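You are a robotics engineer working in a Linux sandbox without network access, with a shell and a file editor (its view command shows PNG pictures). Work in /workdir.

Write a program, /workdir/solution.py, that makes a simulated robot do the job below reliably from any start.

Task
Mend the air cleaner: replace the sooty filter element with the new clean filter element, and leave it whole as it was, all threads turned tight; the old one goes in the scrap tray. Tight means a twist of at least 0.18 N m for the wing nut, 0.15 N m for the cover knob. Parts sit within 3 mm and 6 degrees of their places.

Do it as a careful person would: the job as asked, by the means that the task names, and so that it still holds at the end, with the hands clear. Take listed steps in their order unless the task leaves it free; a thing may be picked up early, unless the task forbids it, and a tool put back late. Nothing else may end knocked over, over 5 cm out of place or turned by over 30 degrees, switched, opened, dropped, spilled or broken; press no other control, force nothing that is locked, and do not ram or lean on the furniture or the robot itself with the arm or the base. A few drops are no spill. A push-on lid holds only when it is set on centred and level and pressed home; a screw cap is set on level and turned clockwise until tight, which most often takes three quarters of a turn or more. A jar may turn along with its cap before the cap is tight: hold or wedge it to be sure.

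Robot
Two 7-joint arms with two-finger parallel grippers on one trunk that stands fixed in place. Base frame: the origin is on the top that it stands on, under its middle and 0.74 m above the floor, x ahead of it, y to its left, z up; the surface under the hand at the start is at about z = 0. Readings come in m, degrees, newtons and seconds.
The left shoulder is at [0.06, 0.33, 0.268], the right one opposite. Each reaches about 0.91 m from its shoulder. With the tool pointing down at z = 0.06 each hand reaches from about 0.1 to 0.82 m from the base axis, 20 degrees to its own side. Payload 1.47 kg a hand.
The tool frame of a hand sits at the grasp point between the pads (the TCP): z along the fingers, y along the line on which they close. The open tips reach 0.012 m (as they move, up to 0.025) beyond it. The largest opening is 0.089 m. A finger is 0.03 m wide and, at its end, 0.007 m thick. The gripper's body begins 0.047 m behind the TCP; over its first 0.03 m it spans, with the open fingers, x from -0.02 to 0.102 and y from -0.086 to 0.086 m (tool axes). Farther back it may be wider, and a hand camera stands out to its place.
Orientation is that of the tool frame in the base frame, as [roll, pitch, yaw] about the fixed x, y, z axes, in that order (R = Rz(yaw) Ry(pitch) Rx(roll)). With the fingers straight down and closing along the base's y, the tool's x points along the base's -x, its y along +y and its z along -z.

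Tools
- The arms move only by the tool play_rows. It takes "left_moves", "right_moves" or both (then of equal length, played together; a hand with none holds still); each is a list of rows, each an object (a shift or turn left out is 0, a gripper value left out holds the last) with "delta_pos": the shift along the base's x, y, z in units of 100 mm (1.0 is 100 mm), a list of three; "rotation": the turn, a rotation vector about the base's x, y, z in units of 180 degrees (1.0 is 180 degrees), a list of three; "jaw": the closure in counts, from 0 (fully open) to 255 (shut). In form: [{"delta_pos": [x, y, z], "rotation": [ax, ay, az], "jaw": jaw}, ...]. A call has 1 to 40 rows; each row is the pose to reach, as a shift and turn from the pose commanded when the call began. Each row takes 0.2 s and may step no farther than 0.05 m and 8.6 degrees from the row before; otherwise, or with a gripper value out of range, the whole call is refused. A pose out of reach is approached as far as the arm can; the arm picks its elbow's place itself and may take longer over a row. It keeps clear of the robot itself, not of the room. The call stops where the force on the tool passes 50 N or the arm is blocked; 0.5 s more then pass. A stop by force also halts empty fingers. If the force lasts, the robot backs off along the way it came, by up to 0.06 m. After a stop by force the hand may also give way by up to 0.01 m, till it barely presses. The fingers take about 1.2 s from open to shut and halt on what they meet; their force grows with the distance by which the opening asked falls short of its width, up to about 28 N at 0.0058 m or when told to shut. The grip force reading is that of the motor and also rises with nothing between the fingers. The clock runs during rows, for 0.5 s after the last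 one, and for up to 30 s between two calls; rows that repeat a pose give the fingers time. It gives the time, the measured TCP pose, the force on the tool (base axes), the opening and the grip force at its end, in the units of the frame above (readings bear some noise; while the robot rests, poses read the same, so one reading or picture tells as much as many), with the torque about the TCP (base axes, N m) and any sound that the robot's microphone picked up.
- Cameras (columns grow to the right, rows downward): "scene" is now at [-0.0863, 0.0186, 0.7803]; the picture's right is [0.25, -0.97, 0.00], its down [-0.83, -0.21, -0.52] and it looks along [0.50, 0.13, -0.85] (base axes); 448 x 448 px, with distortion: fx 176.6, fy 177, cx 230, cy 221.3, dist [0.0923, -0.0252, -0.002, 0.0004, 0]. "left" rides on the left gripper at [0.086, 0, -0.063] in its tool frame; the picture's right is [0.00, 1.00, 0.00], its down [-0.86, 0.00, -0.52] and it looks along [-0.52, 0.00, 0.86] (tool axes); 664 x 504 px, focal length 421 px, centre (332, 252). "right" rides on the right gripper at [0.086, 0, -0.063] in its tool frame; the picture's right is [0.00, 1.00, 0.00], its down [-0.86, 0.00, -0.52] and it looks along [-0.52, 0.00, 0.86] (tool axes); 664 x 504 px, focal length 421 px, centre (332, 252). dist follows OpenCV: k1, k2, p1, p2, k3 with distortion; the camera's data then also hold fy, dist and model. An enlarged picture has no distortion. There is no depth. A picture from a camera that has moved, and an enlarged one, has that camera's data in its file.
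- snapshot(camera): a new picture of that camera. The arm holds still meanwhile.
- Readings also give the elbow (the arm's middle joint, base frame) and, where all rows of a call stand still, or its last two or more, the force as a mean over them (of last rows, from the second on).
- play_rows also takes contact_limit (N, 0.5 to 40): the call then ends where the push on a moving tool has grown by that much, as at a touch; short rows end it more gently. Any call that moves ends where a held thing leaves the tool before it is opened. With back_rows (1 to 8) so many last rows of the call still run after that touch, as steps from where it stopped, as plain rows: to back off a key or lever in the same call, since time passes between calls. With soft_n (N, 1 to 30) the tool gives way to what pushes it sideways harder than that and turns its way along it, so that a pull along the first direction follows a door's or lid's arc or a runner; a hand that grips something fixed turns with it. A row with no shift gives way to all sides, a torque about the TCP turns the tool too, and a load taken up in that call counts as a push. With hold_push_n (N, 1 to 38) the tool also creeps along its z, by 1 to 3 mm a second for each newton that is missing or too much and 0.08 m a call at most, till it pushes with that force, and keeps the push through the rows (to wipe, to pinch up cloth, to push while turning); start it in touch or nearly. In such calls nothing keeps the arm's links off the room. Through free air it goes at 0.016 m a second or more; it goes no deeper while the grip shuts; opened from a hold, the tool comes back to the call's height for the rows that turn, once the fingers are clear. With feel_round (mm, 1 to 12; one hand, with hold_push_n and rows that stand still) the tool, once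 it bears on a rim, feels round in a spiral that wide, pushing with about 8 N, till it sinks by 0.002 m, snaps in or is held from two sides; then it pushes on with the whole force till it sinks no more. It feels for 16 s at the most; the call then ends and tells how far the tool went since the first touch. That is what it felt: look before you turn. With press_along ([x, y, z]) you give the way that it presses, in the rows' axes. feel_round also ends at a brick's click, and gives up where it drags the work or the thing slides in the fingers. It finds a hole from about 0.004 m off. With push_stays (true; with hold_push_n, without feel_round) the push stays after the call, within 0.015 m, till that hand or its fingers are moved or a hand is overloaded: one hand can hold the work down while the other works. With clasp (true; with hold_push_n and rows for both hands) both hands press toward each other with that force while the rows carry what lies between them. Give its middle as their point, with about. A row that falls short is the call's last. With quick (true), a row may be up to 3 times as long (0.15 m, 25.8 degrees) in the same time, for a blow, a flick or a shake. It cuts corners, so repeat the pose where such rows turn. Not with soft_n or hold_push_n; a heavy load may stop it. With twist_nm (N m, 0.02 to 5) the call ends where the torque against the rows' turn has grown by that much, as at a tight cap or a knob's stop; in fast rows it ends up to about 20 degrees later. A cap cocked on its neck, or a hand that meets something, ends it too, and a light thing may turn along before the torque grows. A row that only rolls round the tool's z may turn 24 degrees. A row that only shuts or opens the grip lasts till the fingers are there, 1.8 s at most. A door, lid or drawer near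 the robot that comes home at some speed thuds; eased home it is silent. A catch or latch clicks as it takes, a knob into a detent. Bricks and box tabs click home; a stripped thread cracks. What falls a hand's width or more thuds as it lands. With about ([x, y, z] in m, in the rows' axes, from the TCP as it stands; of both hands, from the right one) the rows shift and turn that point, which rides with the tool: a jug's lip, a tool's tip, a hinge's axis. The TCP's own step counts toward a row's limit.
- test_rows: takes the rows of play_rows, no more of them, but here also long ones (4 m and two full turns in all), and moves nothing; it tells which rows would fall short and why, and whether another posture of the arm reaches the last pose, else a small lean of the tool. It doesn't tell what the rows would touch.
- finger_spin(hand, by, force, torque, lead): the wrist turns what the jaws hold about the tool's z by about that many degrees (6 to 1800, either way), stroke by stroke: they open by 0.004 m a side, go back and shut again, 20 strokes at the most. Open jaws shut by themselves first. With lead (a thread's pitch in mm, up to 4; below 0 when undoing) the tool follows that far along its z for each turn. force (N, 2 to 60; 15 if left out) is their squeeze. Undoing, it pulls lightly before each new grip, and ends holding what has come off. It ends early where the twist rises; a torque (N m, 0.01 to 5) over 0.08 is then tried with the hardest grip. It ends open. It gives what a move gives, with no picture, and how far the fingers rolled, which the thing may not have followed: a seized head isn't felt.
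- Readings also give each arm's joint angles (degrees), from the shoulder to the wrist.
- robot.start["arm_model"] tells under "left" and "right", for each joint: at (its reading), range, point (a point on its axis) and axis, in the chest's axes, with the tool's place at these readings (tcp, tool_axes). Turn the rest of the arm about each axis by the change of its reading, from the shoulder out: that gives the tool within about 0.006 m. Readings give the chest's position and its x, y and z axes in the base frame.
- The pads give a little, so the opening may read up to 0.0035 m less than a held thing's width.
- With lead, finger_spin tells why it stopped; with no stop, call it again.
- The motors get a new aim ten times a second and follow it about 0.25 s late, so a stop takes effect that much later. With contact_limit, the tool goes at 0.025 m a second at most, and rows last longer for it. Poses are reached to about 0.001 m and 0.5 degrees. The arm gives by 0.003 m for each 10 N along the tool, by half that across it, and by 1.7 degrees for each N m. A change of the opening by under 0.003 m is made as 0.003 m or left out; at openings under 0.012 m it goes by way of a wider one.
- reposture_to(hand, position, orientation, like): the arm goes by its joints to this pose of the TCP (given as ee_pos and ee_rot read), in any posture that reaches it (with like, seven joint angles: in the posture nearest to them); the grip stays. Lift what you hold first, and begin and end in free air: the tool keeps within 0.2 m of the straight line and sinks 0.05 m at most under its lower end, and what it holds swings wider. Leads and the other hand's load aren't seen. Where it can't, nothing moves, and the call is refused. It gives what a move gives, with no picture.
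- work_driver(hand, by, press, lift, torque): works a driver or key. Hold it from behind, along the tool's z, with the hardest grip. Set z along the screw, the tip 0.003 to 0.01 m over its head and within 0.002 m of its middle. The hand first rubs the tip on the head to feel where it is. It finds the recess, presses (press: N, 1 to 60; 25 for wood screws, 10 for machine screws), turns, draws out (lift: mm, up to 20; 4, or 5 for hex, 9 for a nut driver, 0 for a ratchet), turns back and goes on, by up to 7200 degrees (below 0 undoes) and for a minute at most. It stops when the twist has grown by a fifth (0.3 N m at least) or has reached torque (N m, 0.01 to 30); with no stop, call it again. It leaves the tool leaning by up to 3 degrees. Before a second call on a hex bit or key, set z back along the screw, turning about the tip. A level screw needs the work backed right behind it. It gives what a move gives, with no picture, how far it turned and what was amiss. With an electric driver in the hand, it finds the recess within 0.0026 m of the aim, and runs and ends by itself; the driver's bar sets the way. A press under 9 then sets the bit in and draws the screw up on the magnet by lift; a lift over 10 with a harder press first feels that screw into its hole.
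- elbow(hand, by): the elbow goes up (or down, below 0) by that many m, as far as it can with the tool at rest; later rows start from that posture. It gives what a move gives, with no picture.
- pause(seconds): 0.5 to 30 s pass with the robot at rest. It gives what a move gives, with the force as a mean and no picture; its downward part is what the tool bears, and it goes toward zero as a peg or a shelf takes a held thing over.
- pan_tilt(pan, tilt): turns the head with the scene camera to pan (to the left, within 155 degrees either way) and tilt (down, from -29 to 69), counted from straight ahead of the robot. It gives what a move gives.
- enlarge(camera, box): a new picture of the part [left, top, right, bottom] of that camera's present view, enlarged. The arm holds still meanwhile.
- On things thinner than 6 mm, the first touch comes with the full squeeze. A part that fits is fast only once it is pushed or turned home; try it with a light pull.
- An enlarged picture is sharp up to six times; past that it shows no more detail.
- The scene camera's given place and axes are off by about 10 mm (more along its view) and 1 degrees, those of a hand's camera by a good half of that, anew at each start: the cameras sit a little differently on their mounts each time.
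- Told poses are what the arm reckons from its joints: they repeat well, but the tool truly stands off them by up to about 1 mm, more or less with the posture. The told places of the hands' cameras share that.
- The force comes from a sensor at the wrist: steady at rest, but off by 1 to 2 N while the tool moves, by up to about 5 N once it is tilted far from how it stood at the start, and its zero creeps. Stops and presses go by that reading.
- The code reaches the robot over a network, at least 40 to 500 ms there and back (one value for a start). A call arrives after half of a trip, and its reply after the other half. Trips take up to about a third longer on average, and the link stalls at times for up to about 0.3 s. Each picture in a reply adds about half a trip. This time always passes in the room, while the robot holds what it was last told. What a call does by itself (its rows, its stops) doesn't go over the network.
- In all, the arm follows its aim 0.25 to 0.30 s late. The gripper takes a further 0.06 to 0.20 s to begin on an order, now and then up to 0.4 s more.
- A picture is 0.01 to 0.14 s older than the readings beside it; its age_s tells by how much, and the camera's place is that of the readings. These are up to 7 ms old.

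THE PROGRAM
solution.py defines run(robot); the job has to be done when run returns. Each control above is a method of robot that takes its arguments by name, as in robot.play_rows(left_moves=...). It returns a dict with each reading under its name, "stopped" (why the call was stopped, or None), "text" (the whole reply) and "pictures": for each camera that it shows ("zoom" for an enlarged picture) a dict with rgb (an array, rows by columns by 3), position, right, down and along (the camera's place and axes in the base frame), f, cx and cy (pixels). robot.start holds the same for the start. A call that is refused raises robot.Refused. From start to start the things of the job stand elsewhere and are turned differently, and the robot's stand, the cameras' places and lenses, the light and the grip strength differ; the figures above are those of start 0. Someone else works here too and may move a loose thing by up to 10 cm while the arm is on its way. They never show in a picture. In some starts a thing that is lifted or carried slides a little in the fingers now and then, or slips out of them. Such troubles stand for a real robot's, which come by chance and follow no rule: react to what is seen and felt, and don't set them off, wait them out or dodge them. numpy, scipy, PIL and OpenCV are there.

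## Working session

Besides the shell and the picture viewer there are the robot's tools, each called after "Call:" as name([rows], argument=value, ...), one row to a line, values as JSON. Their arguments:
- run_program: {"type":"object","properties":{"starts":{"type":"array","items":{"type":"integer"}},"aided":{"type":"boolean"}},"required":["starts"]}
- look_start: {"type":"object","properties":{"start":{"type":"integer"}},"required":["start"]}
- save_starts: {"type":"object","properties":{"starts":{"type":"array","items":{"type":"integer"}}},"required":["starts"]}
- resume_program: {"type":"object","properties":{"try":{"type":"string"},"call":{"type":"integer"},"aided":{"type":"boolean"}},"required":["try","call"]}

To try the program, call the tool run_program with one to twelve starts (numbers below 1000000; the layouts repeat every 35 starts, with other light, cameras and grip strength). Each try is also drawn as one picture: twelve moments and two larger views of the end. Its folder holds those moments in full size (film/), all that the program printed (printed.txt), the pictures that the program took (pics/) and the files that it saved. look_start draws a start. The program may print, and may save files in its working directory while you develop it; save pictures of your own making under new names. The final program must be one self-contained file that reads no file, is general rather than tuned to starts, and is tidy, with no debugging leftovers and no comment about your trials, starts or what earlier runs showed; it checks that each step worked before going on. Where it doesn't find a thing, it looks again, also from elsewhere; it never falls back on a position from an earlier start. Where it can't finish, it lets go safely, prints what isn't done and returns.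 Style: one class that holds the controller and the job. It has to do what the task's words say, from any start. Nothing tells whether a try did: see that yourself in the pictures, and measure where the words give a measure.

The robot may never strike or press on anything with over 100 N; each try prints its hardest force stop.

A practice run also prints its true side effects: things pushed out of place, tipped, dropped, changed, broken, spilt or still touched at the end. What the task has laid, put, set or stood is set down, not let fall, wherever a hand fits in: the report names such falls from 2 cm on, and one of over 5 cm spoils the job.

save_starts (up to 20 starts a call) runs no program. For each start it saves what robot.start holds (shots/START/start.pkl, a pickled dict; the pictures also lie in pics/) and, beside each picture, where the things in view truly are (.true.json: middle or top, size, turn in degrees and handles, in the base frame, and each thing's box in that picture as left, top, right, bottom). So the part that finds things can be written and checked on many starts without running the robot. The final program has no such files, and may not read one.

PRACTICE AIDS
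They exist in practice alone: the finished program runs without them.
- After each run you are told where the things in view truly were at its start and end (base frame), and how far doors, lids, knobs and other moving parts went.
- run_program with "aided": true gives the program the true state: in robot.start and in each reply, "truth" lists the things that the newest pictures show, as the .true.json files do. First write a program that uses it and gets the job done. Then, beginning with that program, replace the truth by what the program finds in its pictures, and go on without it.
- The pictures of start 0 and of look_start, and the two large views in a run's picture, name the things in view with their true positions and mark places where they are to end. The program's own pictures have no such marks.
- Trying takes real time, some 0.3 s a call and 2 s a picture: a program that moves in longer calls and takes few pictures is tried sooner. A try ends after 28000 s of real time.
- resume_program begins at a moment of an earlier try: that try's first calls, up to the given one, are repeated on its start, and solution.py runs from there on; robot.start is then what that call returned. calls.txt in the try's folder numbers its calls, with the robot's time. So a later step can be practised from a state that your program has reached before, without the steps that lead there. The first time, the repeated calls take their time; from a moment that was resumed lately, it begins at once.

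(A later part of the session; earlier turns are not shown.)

```bash
cd /workdir; cat src/60_taking.py src/65_placing.py
```

```text
    # ------------------------------------------------------------------ taking parts

    def upright(self, pose, z=0.0):
        return self.frame(*pose[:2, 3], z, self.yaw_of(pose))

    def place_of(self, name):
        return self.things["cleaner"] @ self.stack[name] if name in self.stack else self.things[name]

    def forget(self, name):
        (self.stack if name in self.stack else self.things).pop(name)

    def grip(self, name, yaw=0.0, lean=0.0):
        """The grip on a standing part with this turn and lean of the hand. An upright one is best,
        and so is the one with which the part came off the cleaner."""
        part = PARTS[name]
        height = part["grip"] - PADS + 0.013 * abs(np.sin(np.radians(lean)))
        height -= part.get("deeper", 0) * (name not in self.stack)
        pads = self.frame(part.get("slack", 0) * lean / 60, 0, height, 0, lean, 180)
        change = abs(self.wrap(yaw - self.grasps.get(name, yaw)))
        return Grip(self.frame(yaw=yaw) @ pads @ self.frame(z=-PADS), part["span"], part["opening"],
                    abs(lean) / 12 + (0 if change < 1 else 4 if change > 179 else 30))

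    def backed_off(self, station, distance):
        """The station that lies back from this one on the steepest way between the jaws."""
        across = self.tool_frame(station)[:3, 1]
        way = UP[:3] - across * across[2]
        return station + np.append(distance * way / np.linalg.norm(way), np.zeros(3))

    def grasp_paths(self, name, pose, leans=UPRIGHT):
        """For each way to take a part, the stations that the hand has to pass, and its grip."""
        threaded = name in self.stack and "twist" in PARTS[name]
        if name in self.things and self.fallen(pose):
            grips = self.pinches(name, pose)
        else:
            pose = self.upright(pose, pose[2, 3])
            yaws = np.arange(0, 360, 15) - self.yaw_of(pose) if threaded else PARTS[name]["yaws"]
            grips = [self.grip(name, yaw, lean) for yaw, lean in itertools.product(yaws, leans)]
        if not grips:
            return np.zeros((0, 3, 6)), grips
        foot = self.lowest(name, pose)
        low = np.array([self.station_at(pose @ grip.pose) for grip in grips])
        high = low + UP * (CLEAR_Z - foot if foot > ALOFT else 0.08)
        near = np.array([self.backed_off(station, 0.045) for station in low])
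        stops = (high, near, low, low + HALF_TURN, high + HALF_TURN)
        return np.stack(stops[:5 if threaded else 3], axis=1), grips

    def in_the_way(self, name):
        """What the hand can't keep clear of when it takes a part."""
        return name, *self.surroundings(name, self.place_of(name))[1]

    def effort(self, hand, paths, opening, ignore):
        """How awkward the best of these paths is for an arm; infinite if it can follow none."""
        choices = self.best_postures(hand, paths, self.hand_balls(opening), ignore,
                                     other_posture=self.rests.get(self.other(hand)))
        return choices[0][2] if choices else np.inf

    def effort_to_take(self, hand, name, leans=UPRIGHT):
        paths, grips = self.grasp_paths(name, self.place_of(name), leans)
        if not grips:
            return np.inf
        return self.effort(hand, paths, max(grip.opening for grip in grips), self.in_the_way(name))

    def sight_cleaner(self, view):
        """Measure the cleaner anew, since the arm's reckoning varies a little with its posture."""
        pose, merit = self.measure([view], [("cleaner", np.eye(4))], self.things["cleaner"],
                                   (0.003, 0.003, 0.002, 0.6, 0, 0), self.mounted() + view["held"])
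        if merit > 0.5:
            self.things["cleaner"] = self.upright(pose)

    def sight_on_cleaner(self, view, name):
        """Measure the uppermost part on the cleaner; tell whether it shows about at its seat."""
        self.refine_mount(view["hand"], [view])
        self.sight_cleaner(view)
        others = [(other, pose) for other, pose in self.mounted() if other != name]
        threaded = "twist" in PARTS[name]
        reach = ((0.0005, 0.0005, 0.005, PARTS[name]["period"] / 2, 0, 0) if threaded
                 else (0.004, 0.004, 0.005, 8, 3, 3))
        pose, merit = self.measure([view], [(name, np.eye(4))], self.place_of(name), reach, others,
                                   ("cleaner",))
        if merit > SURE:
            self.note_mounted(name, pose)
        return merit > SURE

    def note_mounted(self, name, pose):
        """Note how a part sits on the cleaner. A threaded one can only be somewhere on the stud."""
        pose = np.linalg.inv(self.things["cleaner"]) @ pose
        if "twist" in PARTS[name]:
            pose = self.frame(z=max(pose[2, 3], PARTS[name]["seat"] - 0.0005), yaw=self.yaw_of(pose))
        self.stack[name] = pose

    def sight_on_table(self, view, name):
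        """Measure a loose thing; tell whether it shows about where and as it is expected."""
        last = self.things[name]
        base = self.upright(last, last[2, 3])
        lie = np.linalg.inv(base) @ last
        turn = PARTS[name]["period"] / 2 if "twist" in PARTS[name] and not self.fallen(last) else 20
        around, ignore = self.surroundings(name, last)
        pose, merit = self.measure([view], [(name, lie)], base, (0.016, 0.016, 0.0015, turn, 0, 0),
                                   around + view["held"], ignore)
        if merit > SURE:
            self.things[name] = self.upright(pose, last[2, 3]) @ lie
        return merit > SURE

    def line_up(self, hand, name, leans):
        """Bring the open hand over a part and look. Returns the path and the grip, or two None."""
        blind = []
        for _ in range(3):
            paths, grips = self.grasp_paths(name, self.place_of(name), leans)
            if not grips:
                break
            prices = np.array([grip.price for grip in grips], float)
            for yaw in blind:
                prices += 10 * (np.abs(self.wrap(paths[:, 0, 3] - yaw)) < 50)
            k = self.approach(hand, paths, max(grip.opening for grip in grips),
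                              self.in_the_way(name), prices)
            if k is None:
                break
            self.set_jaws(hand, grips[k].opening)
            view, here = self.look(hand), self.station(hand)
            if (self.sight_on_cleaner if name in self.stack else self.sight_on_table)(view, name):
                for path, grip in zip(*self.grasp_paths(name, self.place_of(name), leans)):
                    if (np.abs(self.wrap(path[0, 3:] - here[3:])).sum() < 7.5
                            and np.linalg.norm(path[0, :2] - here[:2]) < 0.012):
                        return path, grip
            else:
                blind.append(here[3])
                if name in self.things or len(blind) == 2:
                    self.find(hand, name)
        return None, None

    def take(self, hand, name, leans):
        """Grasp a part and lift it, off its thread if it has one; tell whether the hand has it."""
        path, grip = self.line_up(hand, name, leans)
        if path is None:
            return False
        part, on_cleaner = PARTS[name], name in self.stack
        self.spans[hand] = grip.span
        self.move(hand, path[0])
        self.move(hand, path[1] + UP * on_cleaner * max(0, 0.215 - path[1, 2]))
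        self.move(hand, path[2], step=0.005, contact_limit=6)
        taken = np.linalg.norm(self.station(hand)[:3] - path[2, :3]) < 0.003
        if taken and on_cleaner and "twist" in part:
            taken, grip = self.unscrew(hand, name), self.grip(name)
        elif taken:
            self.set_jaws(hand, grip.span - 0.005 if "soft" in part else 0.0)
            taken = self.feels(hand)
        if not taken:
            self.let_go(hand, grip.opening, path[0, 2])
            return False
        if on_cleaner and "twist" not in part:
            self.grasps.setdefault(name, self.yaw_of(grip.pose))
        self.loads[hand] = name, np.linalg.inv(grip.pose)
        self.forget(name)
        self.move_to_height(hand, path[0, 2], step=0.01)
        self.check_load()
        return True

    def feels(self, hand):
        """Whether the jaws press on something of the right breadth; in doubt, they feel twice."""
        for _ in range(2):
            if (-0.008 < self.width(hand) - self.spans[hand] < 0.005
                    and self.state[hand + "_grip_force"] > 0.6):
                return True
            self.call("pause", seconds=0.5)
        return False

    def holder(self):
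        return next((hand for hand in SIDE if self.loads[hand]), None)

    def check_load(self):
        if self.holder() and not self.feels(self.holder()):
            raise self.Slipped

    def askew(self, hand):
        """Whether the load sits otherwise in the jaws than it does in a plain upright grip."""
        name, held = self.loads[hand]
        grip = np.linalg.inv(held)
        sag, least = grip[2, 3] - PARTS[name]["grip"], -0.006 - PARTS[name].get("deeper", 0)
        return np.hypot(*grip[:2, 3]) > 0.006 or not least < sag < 0.012 or self.tilt_of(grip @ FLIP) > 8

    def sight_load(self, hand, view):
        """Measure how the load sits in the jaws, which may squeeze it flatter."""
        name, best = self.loads[hand][0], SURE
        squeeze = np.diag([1, self.width(hand) / self.spans[hand] if "soft" in PARTS[name] else 1, 1, 1])
        for play in (3, PARTS[name].get("play", 3)):
            held = self.loads[hand][1]
            pose, merit = self.measure([view], [(name, squeeze @ FLIP @ held)], view["tool"] @ FLIP,
                                       (0.008, 0.0015, 0.012, play, 12, 0))
            if merit > best:
                best, view["held"] = merit, [(name, pose @ FLIP @ held)]
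                self.loads[hand] = name, np.linalg.inv(view["tool"]) @ pose @ FLIP @ held
            if merit > 0.75:
                break

    def carry(self, hand, paths, ignore=(), prices=0.0):
        """Take the load to the start of one of the paths and see how it sits in the jaws there.
        Returns the path's number and the view, or two None."""
        k = self.approach(hand, paths, ignore=ignore, prices=prices)
        self.check_load()
        if k is None:
            return None, None
        view = self.look(hand)
        self.sight_load(hand, view)
        return k, view

    # ------------------------------------------------------------------ setting parts down

    def station_for(self, hand, pose):
        """The station at which the load has this pose."""
        return self.station_at(pose @ np.linalg.inv(self.loads[hand][1]))

    def lower(self, hand, z, guarded):
        """Sink till the load touches, which is expected at height z. Returns how much higher it
        did. An early touch counts only if it is felt twice."""
        blocked = self.station(hand)[2] > z + guarded and not self.move_to_height(hand, z + guarded)
        short = self.station(hand)[2] - z
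        for _ in range(0 if blocked and short > guarded + 0.01 else 5):
            if short < 0.008 or self.move_to_height(hand, z + 0.006, step=0.004, contact_limit=4):
                self.move_to_height(hand, z - 0.005, step=0.002, contact_limit=3)
            self.check_load()
            before, short = short, self.station(hand)[2] - z
            if short < 0.003 or short > before - 0.0015:
                break
        return short

    def let_go(self, hand, opening, height):
        """Open the jaws and rise to a height, with the hand upright again if it leant but little."""
        self.loads[hand] = None
        self.set_jaws(hand, opening)
        clear = self.backed_off(self.station(hand), RETREAT)
        self.move(hand, clear, step=0.012)
        tilted = self.tilt_of(self.frame(*clear)) > 10
        self.move(hand, [*clear[:2], max(height, clear[2]), clear[3], *clear[4:] * tilted])

    def set_down(self, hand, pose):
        """Rest the load on the table or in the tray, at a pose under the hand, and let go of it."""
        name, goal, hover = self.loads[hand][0], self.station_for(hand, pose), self.station(hand)[2]
        self.move(hand, [*goal[:2], hover, *goal[3:]])
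        if self.lower(hand, goal[2], 0.035) > 0.016:
            self.move_to_height(hand, hover)
            self.shun(pose)
            return False
        opening = self.spans[hand] + 0.016 if self.askew(hand) else PARTS[name]["opening"]
        self.let_go(hand, opening, goal[2] + 0.08)
        self.things[name] = pose
        return True

    def drop_paths(self, grip, poses):
        """The paths on which a hand looks at these places, sets a part down there and leaves."""
        low = np.array([self.station_at(pose @ grip) for pose in poses])
        return np.stack([low + 0.21 * UP, low, [self.backed_off(each, RETREAT) for each in low]], axis=1)

    def resting_pose(self, hand):
        name, held = self.loads[hand]
        return self.rightest(name, np.linalg.inv(held), self.spans[hand])

    def set_aside(self, hand, heir=None):
        """Set the load down on bare table, where the heir, if there is one, can take it upright.
        What can't be held upright is left leaning so that it tips onto its foot."""
        name, held = self.loads[hand]
        spots, lie = self.spots({hand, heir or hand}, name), self.resting_pose(hand)
        for first in range(0, len(spots), 6):
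            offers = [(self.frame(*spot, yaw), price + 25 * self.fallen(lie) * self.at(self.brink, spot))
                      for spot, price in spots[first:first + 6] for yaw in range(0, 360, 45)]
            if heir:
                offers = self.within_reach(heir, name, offers)
            if not offers:
                continue
            poses, prices = zip(*offers)
            k, view = self.carry(hand, self.drop_paths(lie @ np.linalg.inv(held), poses), prices=prices)
            if view:
                self.note_table(view)
                pose = poses[k] @ self.resting_pose(hand)
                unplanned = np.abs(self.station_for(hand, pose) - self.station(hand))[4:].sum() > 15
                if unplanned or self.at(self.leeway(name), poses[k][:3, 3]) < 0.004:
                    return False
                if not self.set_down(hand, pose):
                    return False
                if self.fallen(self.things[name]) or not self.sight_on_table(self.look(hand), name):
                    self.find(hand, name)
                return True
        return False

    def within_reach(self, hand, name, offers):
        """Those of the offered poses at which a hand could take a part, priced by its effort."""
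        paths = [self.grasp_paths(name, pose)[0] for pose, _ in offers]
        choices = self.best_postures(hand, np.concatenate(paths),
                                     self.hand_balls(PARTS[name]["opening"]), height=SAFE_Z,
                                     other_posture=self.rests.get(self.other(hand)))
        efforts = {k // len(paths[0]): cost for k, _, cost in reversed(choices)}
        return [(offers[k][0], offers[k][1] + cost) for k, cost in efforts.items()]

    def tray_poses(self):
        return [self.things["tray"] @ self.frame(x, y, TRAY_FLOOR + 0.0008 * abs(tilt), yaw + flip, tilt)
                for x, y, yaw, tilt in IN_TRAY for flip in (0, 180)]

    def scrap(self, hand):
        """Stand the load in the scrap tray, and check that it is in there."""
        (name, held), before = self.loads[hand], self.things["tray"]
        if self.askew(hand):
            self.set_aside(hand, hand)
            return False
        prices = np.repeat(np.abs(IN_TRAY) @ (60, 60, 0.05, 0.3), 2)
        k, view = self.carry(hand, self.drop_paths(np.linalg.inv(held), self.tray_poses()),
                             ("tray",), prices)
        if view is None:
            return False
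        if not self.sight_on_table(view, "tray"):
            self.find(hand, "tray")
            return False
        if (abs(self.wrap(self.yaw_of(self.things["tray"]) - self.yaw_of(before))) > 25
                or not self.set_down(hand, self.tray_poses()[k])):
            return False
        self.things[name] = self.upright(self.things[name], TRAY_FLOOR)
        view = self.look(hand)
        for each in ("tray", name):
            if not self.sight_on_table(view, each):
                self.find(hand, each)
        cloud = self.apply(np.linalg.inv(self.things["tray"]) @ self.place_of(name), self.shape(name)[2])
        return bool(np.all(np.abs(cloud[:, :2]) < np.array(PARTS["tray"]["size"][:2]) / 2 + 0.004))
```

```bash
cd /workdir; cat src/70_fitting.py src/80_job.py src/90_run.py; cat dev/t47.py; cat dev/t30.py
```

```text
    # ------------------------------------------------------------------ fitting parts

    def seat_of(self, name, yaw):
        """Where a part belongs on the cleaner; the sleeve has to follow the element."""
        below = self.stack.get("new element", np.eye(4)) if name == "sleeve" else np.eye(4)
        return self.things["cleaner"] @ self.upright(below, PARTS[name]["seat"]) @ self.frame(yaw=yaw)

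    def seated(self, name):
        """Whether a part on the cleaner was last seen at its seat."""
        x, y, z, yaw, pitch, roll = self.numbers_of(self.stack[name])
        turn = 0.0 if "twist" in PARTS[name] else self.wrap(yaw, 180)
        return (np.linalg.norm([x, y, z - PARTS[name]["seat"]]) < 0.0027
                and np.linalg.norm([turn, pitch, roll]) < 4.5)

    def fit(self, hand):
        """Put the load on the cleaner, screw it tight if it has a thread, and check how it sits."""
        name = self.loads[hand][0]
        part, threaded = PARTS[name], "twist" in PARTS[name]
        if self.askew(hand):
            self.set_aside(hand, hand)
            return False
        yaws = range(0, 360, 15) if threaded else (0, 180)
        low = np.array([self.station_for(hand, self.seat_of(name, yaw)) for yaw in yaws])
        high = low + UP * (CLEAR_Z - part["seat"])
        stops = (high, low, low - HALF_TURN, high - HALF_TURN) if threaded else (high, low)
        prices = (0, 8) if name in self.grasps else 0
        k, view = self.carry(hand, np.stack(stops, axis=1), ("cleaner",), prices)
        if view is None or self.askew(hand):
            return False
        self.sight_cleaner(view)
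        seat = self.seat_of(name, yaws[k])
        if threaded:
            seat = seat @ self.frame(yaw=low[k, 3] - self.station_for(hand, seat)[3])
        goal = self.station_for(hand, seat)
        self.move(hand, [*goal[:2], high[k, 2], *goal[3:]])
        if not self.slip_on(hand, name, seat, goal) or threaded and not self.screw_on(hand, name, seat):
            self.move_to_height(hand, high[k, 2], step=0.01)
            return False
        self.let_go(hand, part["opening"], CLEAR_Z + 0.02)
        self.stack[name] = np.linalg.inv(self.things["cleaner"]) @ seat
        return self.sight_on_cleaner(self.look(hand), name) and self.seated(name)

    def slip_on(self, hand, name, seat, goal):
        """Bring the load down over the stud, to its seat or its thread; tell whether it got there.
        The sleeve slides the last bit by itself, as the palm has to stay over the stud. A stiff
        part that catches feels for the way in, and the seat is moved to where that is found."""
        part = PARTS[name]
        z, guarded = goal[2] + 0.0045 * ("twist" in part), 0.183 - part["seat"]
        if "soft" in part:
            self.lower(hand, max(z, OVER_STUD), guarded)
            return self.station(hand)[2] < z + 0.019
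        if self.lower(hand, z, guarded) > (0.002 if "twist" in part else 0.003):
            self.play(hand, [self.station(hand)], hold_push_n=5, feel_round=4)
            self.aim[hand] = self.tool(hand)
            self.check_load()
            seat[:2, 3] += self.station(hand)[:2] - goal[:2]
        return self.station(hand)[2] < z + 0.003

    # ------------------------------------------------------------------ threads

    def roll(self, hand, turn, lead=0.0, **options):
        """Turn the hand about the upright through its grasp point, following a thread."""
        here = self.plumb(*self.station(hand)[:4])
        goal = here + self.plumb(0, 0, lead * turn / 360, turn)
        return self.play(hand, self.line(here, goal, turn=23), **options)

    def wind(self, hand, start, turn, **options):
        """Turn a part on its thread, and shift start towards where the stud draws the hand."""
        done = self.roll(hand, turn, LEAD, **options)
        start[:2] += np.clip((self.tool(hand)[:2, 3] - start[:2]) / 2, -0.001, 0.001)
        return done

    def regrip(self, hand, name, start, turn):
        """Let go of a threaded part, roll back by about this turn to start, and shut the jaws."""
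        here = self.station(hand)
        centred = self.plumb(*start[:3], here[3])
        back = self.plumb(*start[:3], here[3] + turn + self.wrap(start[3] - here[3] - turn))
        self.play(hand, [PARTS[name]["opening"], *self.line(here, centred),
                         *self.line(centred, back, turn=23), 0.0])

    def on_thread(self, hand):
        """Whether what the jaws hold resists a light pull."""
        force, height, z = self.force(hand)[2], self.tool(hand)[2, 3], self.station(hand)[2]
        self.move_to_height(hand, z + 0.003)
        resists = self.force(hand)[2] < force - 2.5 and self.tool(hand)[2, 3] < height + 0.0007
        resists = resists or not self.move_to_height(hand, z + 0.008, step=0.002, contact_limit=4)
        if resists:
            self.move_to_height(hand, z)
        return resists

    def unscrew(self, hand, name):
        """Undo a thread by half turns, till a light pull lifts the part."""
        start = self.station(hand)
        ahead = (self.yaw_of(self.place_of(name)) - start[3]) % PARTS[name]["period"]
        self.roll(hand, ahead)
        self.set_jaws(hand, 0.0)
        for count in range(25):
            if not (self.wind(hand, start, 180 if count else 180 - ahead) and self.feels(hand)):
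                return False
            if not self.on_thread(hand):
                return True
            start[2] += LEAD / 2 * (count < 13)
            self.regrip(hand, name, start, -180)
        return False

    def twist(self, hand):
        return self.state[hand + "_ft_torque"][2]

    def start_thread(self, hand, seat):
        """Turn the load half round about its own axis; tell whether its thread has taken."""
        circle = np.array([self.station_for(hand, seat @ self.frame(yaw=-yaw))
                           for yaw in np.arange(0, 181, 7.5)])
        circle[:, 2] = self.station(hand)[2] - 0.0007
        for _ in range(2):
            self.play(hand, circle)
            if self.on_thread(hand):
                return True
            self.play(hand, circle[::-1] + 0.002 * UP)
        return False

    def screw_on(self, hand, name, seat):
        """Run the load down its thread by half turns and tighten it by small ones. The twist is
        read right after each of those, since the pads creep, and judged by the last three."""
        start = self.plumb(*seat[:2, 3], seat[2, 3] + PARTS[name]["grip"] + 0.001, self.station(hand)[3])
        if not self.start_thread(hand, seat):
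            return False
        idle = []
        for _ in range(24):
            self.regrip(hand, name, start, 180)
            idle.append(self.twist(hand))
            if self.wind(hand, start, -180, twist_nm=0.12):
                continue
            twists = [0.0, 0.0]
            while (left := 90 + self.wrap(self.station(hand)[3] - start[3] + 90)) > 2:
                if not self.roll(hand, -min(left, 4)):
                    return False
                twists.append(self.twist(hand) - np.median(idle))
                if np.mean(twists[-3:]) > PARTS[name]["twist"]:
                    print(f"The {name} is tightened to {np.mean(twists[-3:]):.2f} N m.")
                    return True
        return False

    # ------------------------------------------------------------------ the job

    def effort_to_scrap(self, hand):
        paths = self.drop_paths(self.grip("old element").pose, self.tray_poses())
        return self.effort(hand, paths, ELEMENT["opening"], ("tray",))

    def choose_hand(self):
        """The arm that has the easier work at the cleaner and can do the most without help."""
        costs = {}
        for hand in SIDE:
            costs[hand] = sum(min(self.effort_to_take(hand, name), 200) for name in ("nut", "sleeve"))
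            costs[hand] += min(self.effort_to_take(hand, "new element"), DETOUR)
            costs[hand] += min(self.effort_to_scrap(hand), DETOUR)
            costs[hand] += 2 * max(0, 10 - len(self.spots([hand], "cover")))
        return min(costs, key=costs.get)

    def choose_taker(self, name, hand, setbacks):
        """Which hand is to take a part that this one needs, and how it may lean; None if no hand
        can get at it."""
        efforts = {}
        for way in itertools.product((hand, self.other(hand)),
                                     [UPRIGHT] if name in self.stack else [UPRIGHT, LEANS]):
            taker, leans = way
            extra = DETOUR + (taker not in self.mounts) + 2 * (leans == LEANS) if efforts else 0
            extra += 0.7 * DETOUR * setbacks[way]
            if extra < min(efforts.values(), default=np.inf):
                efforts[way] = self.effort_to_take(taker, name, leans) + extra
        return min(efforts, key=efforts.get) if min(efforts.values()) < np.inf else None

    def make_room(self, name, hand):
        """Get a part that no hand can take into the open: move a loose neighbour, or else drag it."""
        gaps = {other: np.linalg.norm(pose[:2, 3] - self.things[name][:2, 3]) - PARTS[other]["size"][0] / 2
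                for other, pose in self.things.items() if other in AS_LEFT and other != name}
        for other in sorted(gaps, key=gaps.get):
            if gaps[other] < 0.06 + PARTS[name]["size"][0] / 2 and self.choose_taker(other, hand, Counter()):
                self.shun(self.things[other])
                self.transfer(other, hand, self.set_aside)
                return
        self.drag(name)

    def pick_up(self, name, hand, way, setbacks):
        """Take a part in the chosen way, or look at it closely if there is none. If that has been
        in vain, make room."""
        stuck = setbacks.total() == 4 if way else setbacks[None]
        if stuck and name in self.things and self.lowest(name, self.things[name]) < ALOFT:
            self.make_room(name, hand)
        elif way:
            self.take_turn(way[0])
            if self.take(way[0], name, way[1]):
                return
            self.shun(self.place_of(name))
        elif name in self.things:
            self.take_turn(hand)
            self.find(hand, name)
        setbacks[way] += 1
        if setbacks.total() > 8:
            raise RuntimeError(f"the {name} could not be taken")

    def transfer(self, name, hand, deliver=None):
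        """Have a hand take a part and deliver it, or just see to it that it could. The other hand
        passes on what is out of its reach, and takes over if it keeps failing."""
        setbacks, failures = Counter(), 0
        for _ in range(24):
            try:
                if not self.holder():
                    way = self.choose_taker(name, hand, setbacks)
                    if way == (hand, UPRIGHT) and not deliver and not self.fallen(self.place_of(name)):
                        return
                    self.pick_up(name, hand, way, setbacks)
                if deliver and self.loads[hand] and deliver(hand):
                    return
                if self.holder():
                    failures += 1
                    hand = hand if failures % 4 else self.other(hand)
                    if not (deliver and self.loads[hand]) or failures % 4 == 2:
                        self.set_aside(self.holder(), hand)
                        setbacks.clear()
            except self.Slipped:
                self.find_slipped(self.holder())
        raise RuntimeError(f"the {name} could not be moved to its place")

    def mend(self):
        """Take the cleaner apart, scrap the old element and build it up again with the new one."""
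        self.survey()
        for hand in SIDE:
            self.rest(hand)
        hand = self.choose_hand()
        for name in reversed(AS_FOUND[1:]):
            self.transfer(name, hand, self.set_aside)
        self.transfer("new element", hand)
        efforts = {arm: self.effort_to_scrap(arm) + DETOUR * (arm != hand) for arm in SIDE}
        self.transfer("old element", min(efforts, key=efforts.get), self.scrap)
        self.undone.remove("old element")
        for name in AS_LEFT:
            self.transfer(name, hand, self.fit)
            self.undone.remove(name)
        for hand in SIDE:
            self.rest(hand)
        print("The air cleaner is mended, and the old element is in the scrap tray.")

    def give_up(self, reason):
        """Say what isn't done, set down whatever is held and take the hands away."""
        print(f"Not finished: {reason}. Not put in place: {', '.join(self.undone) or 'nothing'}.")
        for hand in SIDE:
                if self.loads[hand]:
                    self.set_aside(hand)
            with contextlib.suppress(self.robot.Refused, self.Slipped):
                if self.loads[hand]:
                    height = self.station(hand)[2]
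                    self.move_to_height(hand, 0.02, step=0.005, contact_limit=4)
                    self.let_go(hand, self.spans[hand] + 0.016, height)
                self.rest(hand)


def run(robot):
    job = AirCleanerJob(robot)
    try:
        job.mend()
    except Exception as trouble:
        job.give_up(trouble)
"""Replay from the pictures of a run without logs."""
from t30 import *
import json,glob
np.set_printoptions(precision=3,suppress=True,linewidth=200)
def bare_job(layout):
    r=R(); r.start=pickle.load(open(f'/workdir/shots/{layout}/start.pkl','rb')); j=S.AirCleanerJob(r)
    j.balls_now=lambda *a:(np.zeros((1,3))+9,np.zeros(1),np.zeros(1,int))
    p=r.start['pictures']['left']; told=np.eye(4); told[:3]=np.transpose([p[k] for k in("right","down","along","position")])
    j.cam=np.linalg.inv(j.tool('left'))@told
    return j
def pview(j,run,n,width=0.072):
    f=glob.glob(f'/workdir/runs/{run}/pics/{n:03d}_*.png')[0]; h=f.split('_')[-1][:-4]
    p=json.load(open(f[:-3]+'json')); p['rgb']=cv2.imread(f)[...,::-1].copy()
    told=np.eye(4); told[:3]=np.transpose([p[k] for k in("right","down","along","position")])
    x,y,z,yaw,pitch,roll=j.numbers_of(told@np.linalg.inv(j.cam))
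    j.state.update({h+'_ee_pos':[x,y,z],h+'_ee_rot':[roll,pitch,yaw],h+'_width':width})
    return j.view_of(h,p)
if __name__=='__main__':
    run='041_start1000'; j=bare_job(20)
    j.stack={'new element':j.frame(z=0.078)}
    j.things={'cleaner':j.frame(0.1,0.18,0,90),'tray':j.frame(0.172,-0.072,0,167)}
    V={n:pview(j,run,n) for n in(421,452,455,460,464,467,472,476,479,484,487,493,496,505,510)}
    j.sightings['left']=[]; j.refine_mount('left',[V[n] for n in(421,452,455,460,464,467)],S.COARSE); j.sightings['left']=[]; j.refine_mount('left',[V[n] for n in(421,452,455,460,464,467)])
    print(j.numbers_of(j.mounts['left']),j.numbers_of(j.things['cleaner']))
    pose,sc=j.search('sleeve',[V[n] for n in(460,472,484,487,493,496)]); print(j.numbers_of(pose),sc)
    w=j.weigh
    def wl(*a):
        r=w(*a); 
        if r[1]>0: print('  %.1f %.2f'%r[:2],j.numbers_of(r[2]))
        return r
    j.weigh=wl
    pose,m=j.make_out('sleeve',[V[505],V[510]],pose); print(j.numbers_of(pose),m)
    sheet([draw(j,V[n],'sleeve',pose) for n in(505,510)]+[np.dstack([V[n]['colours']['green']*255]*3).astype('u1') for n in(505,510)],'/workdir/pics/s.png',4,440)
    for n,pts in((510,[(20,480),(310,290),(420,240)]),(505,[(200,360),(350,330)]),(484,[(10,330),(230,320)])):
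        for x,y in pts: print(n,V[n]['rgb'][y,x])
"""t30.py RUN name looks... : pose search on logged views"""
import sys,pickle,time; sys.path[:0]=['/workdir','/workdir/dev']
import solution as S,numpy as np,cv2
from logs2 import load2
from sheet import sheet
np.set_printoptions(precision=4,suppress=True,linewidth=200)
TRUE={'cleaner':'filter cover','leaflet':'air cleaner leaflet','tray':'scrap tray','new element':'clean filter element','old element':'sooty filter element','sleeve':'foam sleeve','plate':'filter plate','nut':'wing nut','cover':'filter cover','knob':'cover knob'}
class R: pass
def job(run,L,n):
    s=int(run.split('start')[1]); r=R()
    import glob,os
    f=f'/workdir/shots/{s}/start.pkl'
    r.start=pickle.load(open(f,'rb'))
    j=S.AirCleanerJob(r); j.__dict__.update(L[n]['mem']); j.things=dict(j.things); j.stack=dict(j.stack); return j
def views(j,L,ns):
    V=[]
    for n in ns:
        e=L[n]; j.state.update(e['state']); j.loads=dict(e['mem']['loads']); V.append(j.view_of(e['hand'],e['pic']))
    return V
def draw(j,v,name,pose,zoom=True):
    im=np.ascontiguousarray(np.clip(v['rgb'],0,255).astype('u1')[...,::-1])
    pts,_=j.shown_edges(v,np.full(v['rays'].shape[:2],9.),[(name,np.eye(4))],pose,[])
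    px=j.project(v,j.apply(pose,pts)); c=j.project(v,j.apply(pose,j.shape(name)[2])); m=c.mean(0); h=max(np.ptp(c,axis=0).max()*0.75,40); k=250/h
    A=np.array([[k,0,250-k*m[0]],[0,k,250-k*m[1]]]); im=cv2.warpAffine(im,A,(500,500),flags=cv2.INTER_CUBIC)
    for p in px: cv2.circle(im,tuple(np.round(k*(p-m)+250).astype(int).tolist()),1,(255,0,255),-1)
    return im
if __name__=='__main__':
    run=sys.argv[1].replace('_','_start'); name=sys.argv[2]; ns=list(map(int,sys.argv[3:])); L=load2(run); j=job(run,L,ns[-1])
    j.things.pop(name,None); j.stack.pop(name,None); V=views(j,L,ns)
    t=[t for n in ns for t in (L[n]['truth'] or []) if t['name']==TRUE[name]]; print(t[-1:] )
    x,y=t[-1]['centre'][:2]
    place,sc=j.search(name,V,(x-.2,y-.2,x+.2,y+.2)); print('search',j.numbers_of(place),sc)
    m=j.measure
    def ml(*a):
        t=time.time(); p,q=m(*a); print('  ',j.numbers_of(a[2]).round(3),'tilt %.0f'%j.tilt_of(a[2]),'->',j.apply(p,(0,0,S.PARTS[name]['size'][2]/2)),'tilt %.0f low %.4f merit %.2f %.1fs'%(j.tilt_of(p),j.lowest(name,p),q,time.time()-t)); return p,q
    j.measure=ml
    t=time.time(); pose,merit=j.make_out(name,V,place); print(j.numbers_of(pose),merit,time.time()-t)
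    t=time.time(); G=j.pinches(name,pose) if j.fallen(pose) else []; print(len(G),'%.1fs'%(time.time()-t))
    for g in G[:24:3]: print(j.station_at(pose@g.pose).round(3),'span %.4f price %.1f after %.0f'%(g.span,g.price,j.tilt_of(j.rightest(name,g.pose,g.span))))
    sheet([draw(j,v,name,pose) for v in V],'/workdir/pics/s.png',len(V),500)
```

```bash
cd /workdir; ls runs | tail -30 | tr '\n' ' '; cat dev/logs2.py; cat dev/d_log.py; ls shots | tr '\n' ' '; sed -n 1,60p src/35_edges.py
```

```text
039_start22 039_start23 039_start4 039_start6 039_start7 039_start9 040_start213 040_start214 040_start218 040_start219 040_start223 040_start224 040_start225 040_start231 040_start233 040_start237 040_start240 040_start242 041_start1000 041_start1001 041_start1002 041_start1003 041_start1004 041_start1005 041_start1006 041_start1007 041_start1008 041_start1009 041_start1010 041_start1011 import pickle,numpy as np,cv2,glob
def load2(run):
    L=[]; f=open(glob.glob(f'/workdir/runs/{run}/log.pkl')[0],'rb')
    while True:
        try: e=pickle.load(f)
        except EOFError: return L
        e['pic']['rgb']=cv2.imdecode(np.frombuffer(e['pic']['rgb'],'u1'),1); L.append(e)

import sys,pickle,time
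np.set_printoptions(precision=4,suppress=True,linewidth=200)
TRUE={'cleaner':'filter cover','leaflet':'air cleaner leaflet','tray':'scrap tray','new element':'clean filter element','old element':'sooty filter element','sleeve':'foam sleeve','plate':'filter plate','nut':'wing nut','cover':'filter cover','knob':'cover knob'}
T0=time.time()
class Dev(AirCleanerJob):
    ncall=0; truth={}; fresh={}; nview=0
    def say(self,*a): print('[%d %.0f %.0f]'%(self.ncall,self.state['time'],time.time()-T0),*a)
    def call(self,control,**a):
        t=time.time()
        try: rep=super().call(control,**a)
        except self.robot.Refused as e:
            self.say('   REFUSED',control,e); raise
        except self.Slipped:
            self.ncall+=1; self.say('SLIPPED in',control); raise
        self.ncall+=1
        if rep.get('truth'):
            self.fresh={t['name']:t for t in rep['truth'] if 'centre' in t}; self.truth.update(self.fresh)
        if control=='snapshot':
            p=dict(rep['pictures'][a['camera']]); p['rgb']=cv2.imencode('.jpg',p['rgb'],[cv2.IMWRITE_JPEG_QUALITY,98,cv2.IMWRITE_JPEG_SAMPLING_FACTOR,cv2.IMWRITE_JPEG_SAMPLING_FACTOR_444])[1].tobytes()
            self.nview+=1
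            with open('log.pkl','ab') as f: pickle.dump(dict(n=self.ncall,hand=a['camera'],pic=p,state={k:v for k,v in self.state.items() if k not in('pictures','arm_model')},truth=rep.get('truth'),mem=self.memory()),f)
            self.say('   look',self.nview-1,a['camera'],self.station(a['camera']))
        elif control=='test_rows': self.say('   test',rep['text'][:200])
        elif control!='pause':
            h=a.get('hand') or ('left' if 'left_moves' in a else 'right')
            extra=[l for l in rep['text'].split('\n') if not l.startswith(('left_','right_','time','chest','head')) and 'joints allow' not in l and l.strip()]
            self.say('  ',control[:4],h[0],len(a.get(h+'_moves',())),{k:v for k,v in a.items() if k not in('hand','left_moves','right_moves','position','orientation','like')} or '',np.array([*self.state[h+'_ee_pos'],self.state[h+'_ee_rot'][2]]),'w',self.width(h),self.state[h+'_grip_force'],'F',self.force(h),'Tz',self.state[h+'_ft_torque'][2],'q',np.round(self.state[h+'_joint angles']).astype(int),(' | '.join(extra))[:260])
        return rep
    def memory(self): return {k:getattr(self,k) for k in('lenses','mounts','wood','bare','brink','things','stack','loads','spans','grasps','rests','aim','hand') if hasattr(self,k)}
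    def off(self,name,pose):
        t=self.fresh.get(TRUE[name]) or self.truth.get(TRUE[name])
        if not t: return ''
        c=self.apply(pose,(0,0,t['size'][2]/2))
        return 'err %s %s%s'%(np.round([*(c[:2]-t['centre'][:2])*1000,(pose[2,3]-t['foot_top_z'][0])*1000*(name!='cleaner'),self.wrap(self.yaw_of(pose)-t['yaw'],PARTS[name]['period'])],1),'tilt %s'%t['tilt'] if t['tilt'] else '','' if TRUE[name] in self.fresh else '(old)')
    def search(self,name,views,*a,**k):
        t=time.time(); pose,sc=super().search(name,views,*a,**k); self.say('search',name,len(views),self.numbers_of(pose)[:4],'%.2f'%sc,self.off(name,pose),'%.1fs'%(time.time()-t)); return pose,sc
    def measure(self,views,group,pose,reach,*a,**k):
        t=time.time(); p,m=super().measure(views,group,pose,reach,*a,**k); d=self.numbers_of(np.linalg.inv(pose)@p)
        self.say('measure',group[0][0],'shift',np.round([*d[:3]*1000,*d[3:]],1),'merit %.2f'%m,self.off(group[0][0],p@group[0][1]),'%.1fs'%(time.time()-t)); return p,m
    def approach(self,hand,options,*a,**k):
        t=time.time(); r=super().approach(hand,options,*a,**k); self.say('approach',hand,len(options),'->',r,'%.1fs'%(time.time()-t)); return r
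    def tr(self,name):
        t=self.fresh.get(TRUE[name]); return t and 'TRUE %s yaw %s tilt %s'%(t['centre'],t['yaw'],t['tilt'])
    def make_out(self,name,views,place):
        p,m=super().make_out(name,views,place); self.say('MADE OUT',name,self.apply(p,(0,0,PARTS[name]['size'][2]/2)),'yaw %.0f tilt %.0f merit %.2f'%(self.yaw_of(p),self.tilt_of(p),m),self.tr(name)); return p,m
    def line_up(self,hand,name,leans):
        p,g=super().line_up(hand,name,leans)
        self.say('LINE UP',hand,name,None if p is None else (p[2].round(3),'span %.4f price %.1f after %.0f'%(g.span,g.price,self.tilt_of(self.rightest(name,g.pose,g.span))))); return p,g
    def take(self,hand,name,leans):
        r=super().take(hand,name,leans); self.say('TAKE',hand,name,r); return r
    def set_down(self,hand,pose):
        self.say('SET DOWN',self.loads[hand][0],'tilt %.0f'%self.tilt_of(pose),self.station_for(hand,pose).round(3)); r=super().set_down(hand,pose); self.say('SET DOWN ->',r); return r
    def fit(self,hand):
        n=self.loads[hand][0]; r=super().fit(hand); self.say('FIT',n,r); return r
    def scrap(self,hand):
        r=super().scrap(hand); self.say('SCRAP',r); return r
    def drag(self,name):
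        self.say('DRAG',name); super().drag(name)
    def find(self,hand,name):
        self.say('FIND',name); super().find(hand,name); self.say('FOUND',name,'stack' if name in self.stack else '',self.numbers_of(self.place_of(name)).round(3))
0 1 10 11 12 13 139 14 15 152 16 17 18 19 2 20 21 22 23 24 25 26 27 28 29 3 30 31 32 33 34 39 4 5 57 6 69 7 8 9 
    # ------------------------------------------------------------------ measuring by edges

    def shape(self, name):
        """A part's edges as pairs of close points, its solids as stacks of slices, and points all
        over its surface."""
        if name not in self.shapes:
            edges, solids, cloud = [], [], []
            for solid in PARTS[name]["solids"]:
                pose, rings = self.frame(*solid.get("at", ())), np.array(solid["rings"])
                hole = solid.get("hole")
                outlines = [*rings, (rings[-1, 0], *hole)] if hole else rings
                for z, length, breadth, squareness in () if "ragged" in solid else outlines:
                    count = int(np.clip(12 * round((length + breadth) * 120), 24, 96))
                    ring = self.oval(length, breadth, squareness, 8 * count)
                    ring *= 1 + solid.get("lobes", 0) * np.cos(6 * np.arctan2(ring[:, 1:], ring[:, :1]))
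                    ring = self.apply(pose, np.insert(ring, 2, z, axis=1))
                    edges.append(ring.reshape(count, 8, 3)[:, 3:5])
                levels = np.linspace(rings[0, 0], rings[-1, 0], 1 + int(np.ceil(np.ptp(rings[:, 0]) / 0.004)))
                slices = [np.interp(levels, rings[:, 0], column) for column in rings.T]
                solids.append((pose, *slices, hole))
                ends = [np.linspace(ring, (ring[0], *(hole or (0.002, 0.002, 2))), 4)[1:]
                        for ring in rings[[0, -1]]]
                cloud += [self.apply(pose, np.insert(self.oval(*oval, 40), 2, z, axis=1))
                          for z, *oval in (*zip(*slices), *np.concatenate(ends))]
            self.shapes[name] = np.concatenate(edges), solids, np.concatenate(cloud)
        return self.shapes[name]

    def hidden(self, points, origin, scene):
        """Which points the parts of a scene hide from an eye at the origin."""
        hidden = np.zeros(len(points), bool)
        for name, pose in scene:
            for own, levels, length, breadth, squareness, hole in self.shape(name)[1]:
                back = np.linalg.inv(pose @ own)
                local = self.apply(back, points)
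                ray = self.apply(back, origin) - local
                share = (levels - local[:, 2:]) / (ray[:, 2:] + 1e-12)
                lengths = np.linalg.norm(ray, axis=1, keepdims=True)
                if len(levels) > 1 and np.any(np.abs(ray[:, 2:]) < 0.4 * lengths):
                    share = np.geomspace(0.0006, 2 * length.max(), 28) / lengths
                    z = local[:, 2:] + share * ray[:, 2:]
                    length, breadth, squareness = (np.interp(z, levels, size, 1e-3, 1e-3)
                                                   for size in (length, breadth, squareness))
                x, y = (np.abs(local[:, k, None] + share * ray[:, k, None]) for k in (0, 1))
                inside = (share > 0.002) & (share < 1) & (x < length) & (y < breadth)
                inside &= ((x / (length - 2e-4)) ** squareness
                           + (y / (breadth - 2e-4)) ** squareness < 1)
                if hole:
                    inside &= (x / (hole[0] + 2e-4)) ** hole[2] + (y / (hole[1] + 2e-4)) ** hole[2] > 1
                hidden |= inside.any(axis=1)
        return hidden

    def shown_edges(self, view, depth, group, pose, around, most=1000):
        """The edges of a group of parts that a view shows, in the group's frame, and their normals
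        in the picture."""
        edges = np.concatenate([self.apply(own, self.shape(name)[0]) for name, own in group])
        edges = edges[::1 + len(edges) // (2 * most)]
        points = self.apply(pose, edges)
        pixels = self.project(view, points)
        shown = self.in_sight(view, depth, points[:, 0], pixels[:, 0])
```

```bash
cd /workdir; cat src/40_survey.py; grep -n "def room" -A28 src/20_motion.py
```

```text
    # ------------------------------------------------------------------ survey

    def mirrored(self, hand, stations):
        return np.array([self.plumb(x, SIDE[hand] * y, z, SIDE[hand] * yaw) for x, y, z, yaw in stations])

    def resting(self, hand):
        return hand in self.rests and np.abs(self.posture(hand) - self.rests[hand]).max() < 0.02

    def rest(self, hand):
        """Park an arm at its own side."""
        if not self.resting(hand) and self.swing_to(hand, self.mirrored(hand, RESTS), RESTING):
            self.rests[hand] = self.posture(hand)

    def glance_back(self, hand):
        """Turn the wrist alone till the camera looks at the table between the arms."""
        station, posture = self.station(hand), self.posture(hand)
        yaw = np.degrees(np.arctan2(station[1] / 2, station[0] - 0.1))
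        posture[6] = self.wrap(posture[6] - np.radians(yaw - station[3]), 2 * np.pi)
        self.reposture(hand, self.plumb(*station[:3], yaw), posture)
        return self.look(hand)

    def outlooks(self, stations):
        """Look at the table from these stations with each hand in turn."""
        views = []
        for hand in SIDE:
            self.rest(self.other(hand))
            for station in self.mirrored(hand, stations):
                if self.swing_to(hand, [station]):
                    views.append(self.look(hand))
        return views

    def take_stock(self, views, names):
        """Search the views anew for these things; tell whether all of them were found."""
        self.things.clear()
        for name in names:
            facing = self.things.get("cleaner") if name == "leaflet" else None
            pose, score = self.search(name, views, facing=facing)
            if score > PARTS[name]["score"]:
                self.things[name] = pose
        return len(self.things) == len(names)

    def survey(self):
        """Find what stands on the table. The arms swing only once the tall things are known."""
        views = [self.view_of(hand, self.robot.start["pictures"][hand]) for hand in SIDE]
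        views += [self.glance_back(hand) for hand in SIDE]
        self.take_stock(views, ("cleaner", "leaflet"))
        for hand in sorted(SIDE, key=lambda hand: -SIDE[hand] * self.station(hand)[1]):
            self.rest(hand)
            views.append(self.look(hand))
        for stations in OUTLOOKS:
            views += self.outlooks(stations)
            if self.take_stock(views, ("cleaner", "leaflet", "tray", "new element")):
                break
        for name in ("cleaner", "tray", "new element"):
            if name not in self.things:
                raise RuntimeError(f"the {name} was not found")
        self.bare = self.bare_table(views)
        self.outline_table()

    def look_from_above(self, hand, pose, height, earlier, aside=0.0):
        """A clear view of a place, if the hand can get one, from another side than the earlier ones."""
        options, prices, room = [], [], self.room()
        for yaw, back, rise in itertools.product(range(0, 360, 30), (0.03, 0.12), (0, 0.08)):
            x, y, _ = pose[:3, 3] + self.apply(self.frame(yaw=yaw), (back, aside, 0))
            apart = [abs(self.wrap(yaw - self.yaw_of(view["tool"]))) for view in earlier]
            options.append([self.plumb(x, y, height + rise, yaw)])
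            lens = self.apply(self.tool_frame(options[-1][0]), self.lenses[hand])
            sight = np.linspace(lens, pose[:3, 3], 20)
            screened = np.min([self.box_distance(sight[:17], box) for box in room], axis=0) < 0.012
            prices.append(30 * (back + rise) + 0.15 * (120 - min([120, *apart])) + 3 * screened.sum())
        return [] if self.approach(hand, options, prices=prices) is None else [self.look(hand)]

    # ------------------------------------------------------------------ calibration

    def mounted(self):
        """The parts on the cleaner with their poses."""
        return [(name, self.things["cleaner"] @ pose) for name, pose in self.stack.items()]

    def calibrate(self, hand):
        """Learn how a camera truly sits on its hand, from views of the cleaner from three sides
        and from two right over it, half a turn apart."""
        self.set_jaws(hand, OPEN)
        views = []
        for height, aside in ((0.32, 0.07), (0.32, -0.07), (0.24, 0.0)):
            views += self.look_from_above(hand, self.things["cleaner"], height, views, aside)
        for reach in (COARSE, FINE):
            self.sightings[hand] = []
            if self.refine_mount(hand, views, reach) < 2:
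                raise RuntimeError(f"the {hand} camera gets no clear views of the cleaner")
        over = [self.plumb(*self.things["cleaner"][:2, 3], 0.24, yaw) for yaw in range(0, 360, 15)]
        if self.approach(hand, [(station, station + HALF_TURN) for station in over]) is not None:
            views = [self.look(hand)]
            self.roll(hand, 180)
            self.refine_mount(hand, [*views, self.look(hand)])

    def refine_mount(self, hand, views, reach=FINE):
        """Add what these views show of the cleaner to the camera's sightings, and tell their count."""
        group = [("cleaner", np.eye(4))]
        group += [(name, pose) for name, pose in self.stack.items() if name == "cover" and reach == COARSE]
        for view in views:
            pose, merit = self.measure([view], group, self.things["cleaner"], reach, self.mounted())
            if merit > SURE:
                points, normals = self.shown_edges(view, self.free_range(view, ("cleaner",)),
                                                   group, pose, self.mounted(), 250)
                camera = {key: view[key] for key in ("told", "focal", "middle", "dist", "rays")}
                self.sightings[hand].append((camera, points, normals,
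                                             self.project(view, self.apply(pose, points))))
        if len(self.sightings[hand]) > 1:
            self.fit_mount(hand)
        return len(self.sightings[hand])

    def fit_mount(self, hand):
        """The camera's mount and the cleaner's pose that explain all sightings best."""
        cleaner = self.things["cleaner"]
        spread = np.array([0.008, 0.008, 0.008, 0.7, 0.7, 0.7, 0.03, 0.03, 20])

        def unpack(numbers):
            x, y, yaw = numbers[6:] * spread[6:]
            return self.frame(*numbers[:6] * spread[:6]), cleaner @ self.frame(x, y, 0, yaw)

        def errors(numbers):
            mount, pose = unpack(numbers)
            misses = [(self.project(camera, self.apply(pose, points), camera["told"] @ mount) - pixels)
                      * normals for camera, points, normals, pixels in self.sightings[hand]]
            return np.append(np.concatenate(misses).sum(axis=1), numbers)

        numbers = least_squares(errors, np.ones(9) / 2, diff_step=0.02).x
        self.mounts[hand], self.things["cleaner"] = unpack(numbers)

    def take_turn(self, hand):
        """Give one arm the room, and have its camera calibrated."""
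        self.rest(self.other(hand))
        if self.resting(hand):
            self.swing_to(hand, self.mirrored(hand, STANDBY))
        if hand not in self.mounts:
            self.calibrate(hand)

    # ------------------------------------------------------------------ room on the table

    @staticmethod
    def grid():
        return [np.arange(WORK_AREA[k], WORK_AREA[k + 2], CELL) for k in (0, 1)]

    def cells(self):
        return np.stack([*np.meshgrid(*self.grid()), np.zeros_like(self.bare)], axis=-1)

    def bare_table(self, views):
        """How surely the views show bare wood in each cell; 0.4 where they show nothing."""
        return self.layer(views, [self.free_range(view) for view in views], "wood", *self.grid(), 0)

    def outline_table(self):
        """Take the table's top to be the hull of the bare wood that joins the cleaner or the tray.
        A part is easily lost near its edge and behind the leaflet, where the next bench begins."""
        bare = cv2.erode((self.bare > 0.6).astype(np.uint8), np.ones((3, 3), np.uint8))
        labels = cv2.connectedComponents(bare)[1]
        near = (self.distances(self.things["cleaner"]) < 0.17) | (self.distances(self.things["tray"]) < 0.12)
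        own = np.isin(labels, labels[near]) * bare
        if not own.any():
            raise RuntimeError("no bare table was found round the cleaner")
        hull = cv2.convexHull(cv2.findNonZero(own))
        top = cv2.fillConvexPoly(own, hull, 1)
        self.brink = self.ramp(CELL * cv2.distanceTransform(top, cv2.DIST_L2, 5), 0.15, 0) ** 2
        if "leaflet" in self.things:
            leaflet, cells = self.things["leaflet"], self.cells()
            behind = self.box_distance(cells, (leaflet @ self.frame(y=0.1), (0.21, 0.13, 1), 0))
            self.brink = np.maximum(self.brink, 0.6 * self.ramp(behind, 0.06, 0))
            yaw = self.yaw_of(leaflet) + self.wrap(cv2.minAreaRect(hull)[2] - self.yaw_of(leaflet), 90)
            table = self.frame(*self.things["cleaner"][:3, 3], yaw)
            edge = self.apply(np.linalg.inv(table), cells[top > 0])[:, 1].max()
            self.things["next bench"] = table @ self.frame(y=edge + 0.16)

    @staticmethod
    def at(table_map, points):
        """What a map of the table holds under some points."""
        squares = np.round((np.asarray(points)[..., :2] - WORK_AREA[:2]) / CELL).astype(int)
        columns, rows = np.moveaxis(np.clip(squares, 0, np.subtract(table_map.shape[::-1], 1)), -1, 0)
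        return table_map[rows, columns]

    def note_table(self, view):
        self.bare = np.clip(self.bare + 1.2 * (self.bare_table([view]) - 0.4), 0, 1)

    def distances(self, pose):
        return np.linalg.norm(self.cells()[..., :2] - pose[:2, 3], axis=-1)

    def shun(self, pose):
        """Set nothing down at this place any more."""
        self.bare[self.distances(pose) < 0.04] = 0

    def leeway(self, name):
        """For each cell, how much room would be left round a part that is set down there."""
        cells = self.cells()
        bare = cv2.medianBlur(self.bare.astype(np.float32), 3) > 0.6
        room = CELL * (cv2.distanceTransform(bare.astype(np.uint8), cv2.DIST_L2, 5) - 0.5)
        for other, pose in self.things.items():
            length, breadth, _ = PARTS[other]["size"]
            spare = 0.035 if other == "new element" else 0.01
            room = np.minimum(room, self.box_distance(cells, (pose, (length / 2, breadth / 2, 1), spare)))
        return room - PARTS[name]["size"][0] / 2

    def spots(self, hands, name):
        """Free places for a part within easy reach of these hands, with their prices, best first."""
        cells, leeway = self.cells(), self.leeway(name)
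        prices = 12 * self.distances(self.things["cleaner"]) + 5 * self.brink
        prices += 150 * np.maximum(0, 0.045 - leeway)
        prices[leeway < 0.012] = np.inf
        for hand in hands:
            reach = np.linalg.norm(cells[..., :2] - self.arms[hand]["points"][1, :2], axis=-1)
            prices += 60 * np.maximum(0, np.abs(reach - 0.42) - 0.15)
            prices[np.abs(reach - 0.42) > 0.23] = np.inf
        spots = []
        while len(spots) < 24 and np.isfinite(prices.min()):
            best = np.unravel_index(prices.argmin(), prices.shape)
            spots.append((cells[best], prices[best]))
            prices[np.linalg.norm(cells - cells[best], axis=-1) < 0.055] = np.inf
        return spots
159:    def room(self, ignore=(), held=()):
160-        """The mast and all known things as rounded boxes: pose, half sizes, rounding."""
161-        boxes = [(self.frame(*centre, pitch=lean), half, rounding)
162-                 for centre, half, rounding, lean in MAST]
163-        mounted = self.mounted() if "cleaner" in set(self.things) - set(ignore) else []
164-        for name, pose in (*self.things.items(), *mounted, *held):
165-            if name not in ignore:
166-                boxes += [(pose @ self.frame(*centre, roll=lean), half, rounding)
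167-                          for centre, half, rounding, lean in self.boxes_of(name)]
168-        return boxes
169-
170-    @staticmethod
171-    def boxes_of(name):
172-        if "boxes" in PARTS[name]:
173-            return PARTS[name]["boxes"]
174-        length, breadth, height = PARTS[name]["size"]
175-        return [((0, 0, height / 2), (length / 2, breadth / 2, height / 2), 0.0, 0)]
176-
177-    @staticmethod
178-    def box_distance(points, box):
179-        pose, half, rounding = box
180-        local = (points - pose[:3, 3].astype(points.dtype)) @ pose[:3, :3].astype(points.dtype)
181-        outside = np.maximum(np.abs(local) - np.asarray(half, points.dtype), 0)
182-        return np.sqrt(np.einsum("...i,...i->...", outside, outside)) - rounding
183-
184-    @staticmethod
185-    def ball_gaps(centres, radii, others, other_radii):
186-        squares = (np.einsum("...i,...i->...", centres, centres)[..., None]
187-                   + np.einsum("...i,...i->...", others, others)[..., None, :]
```

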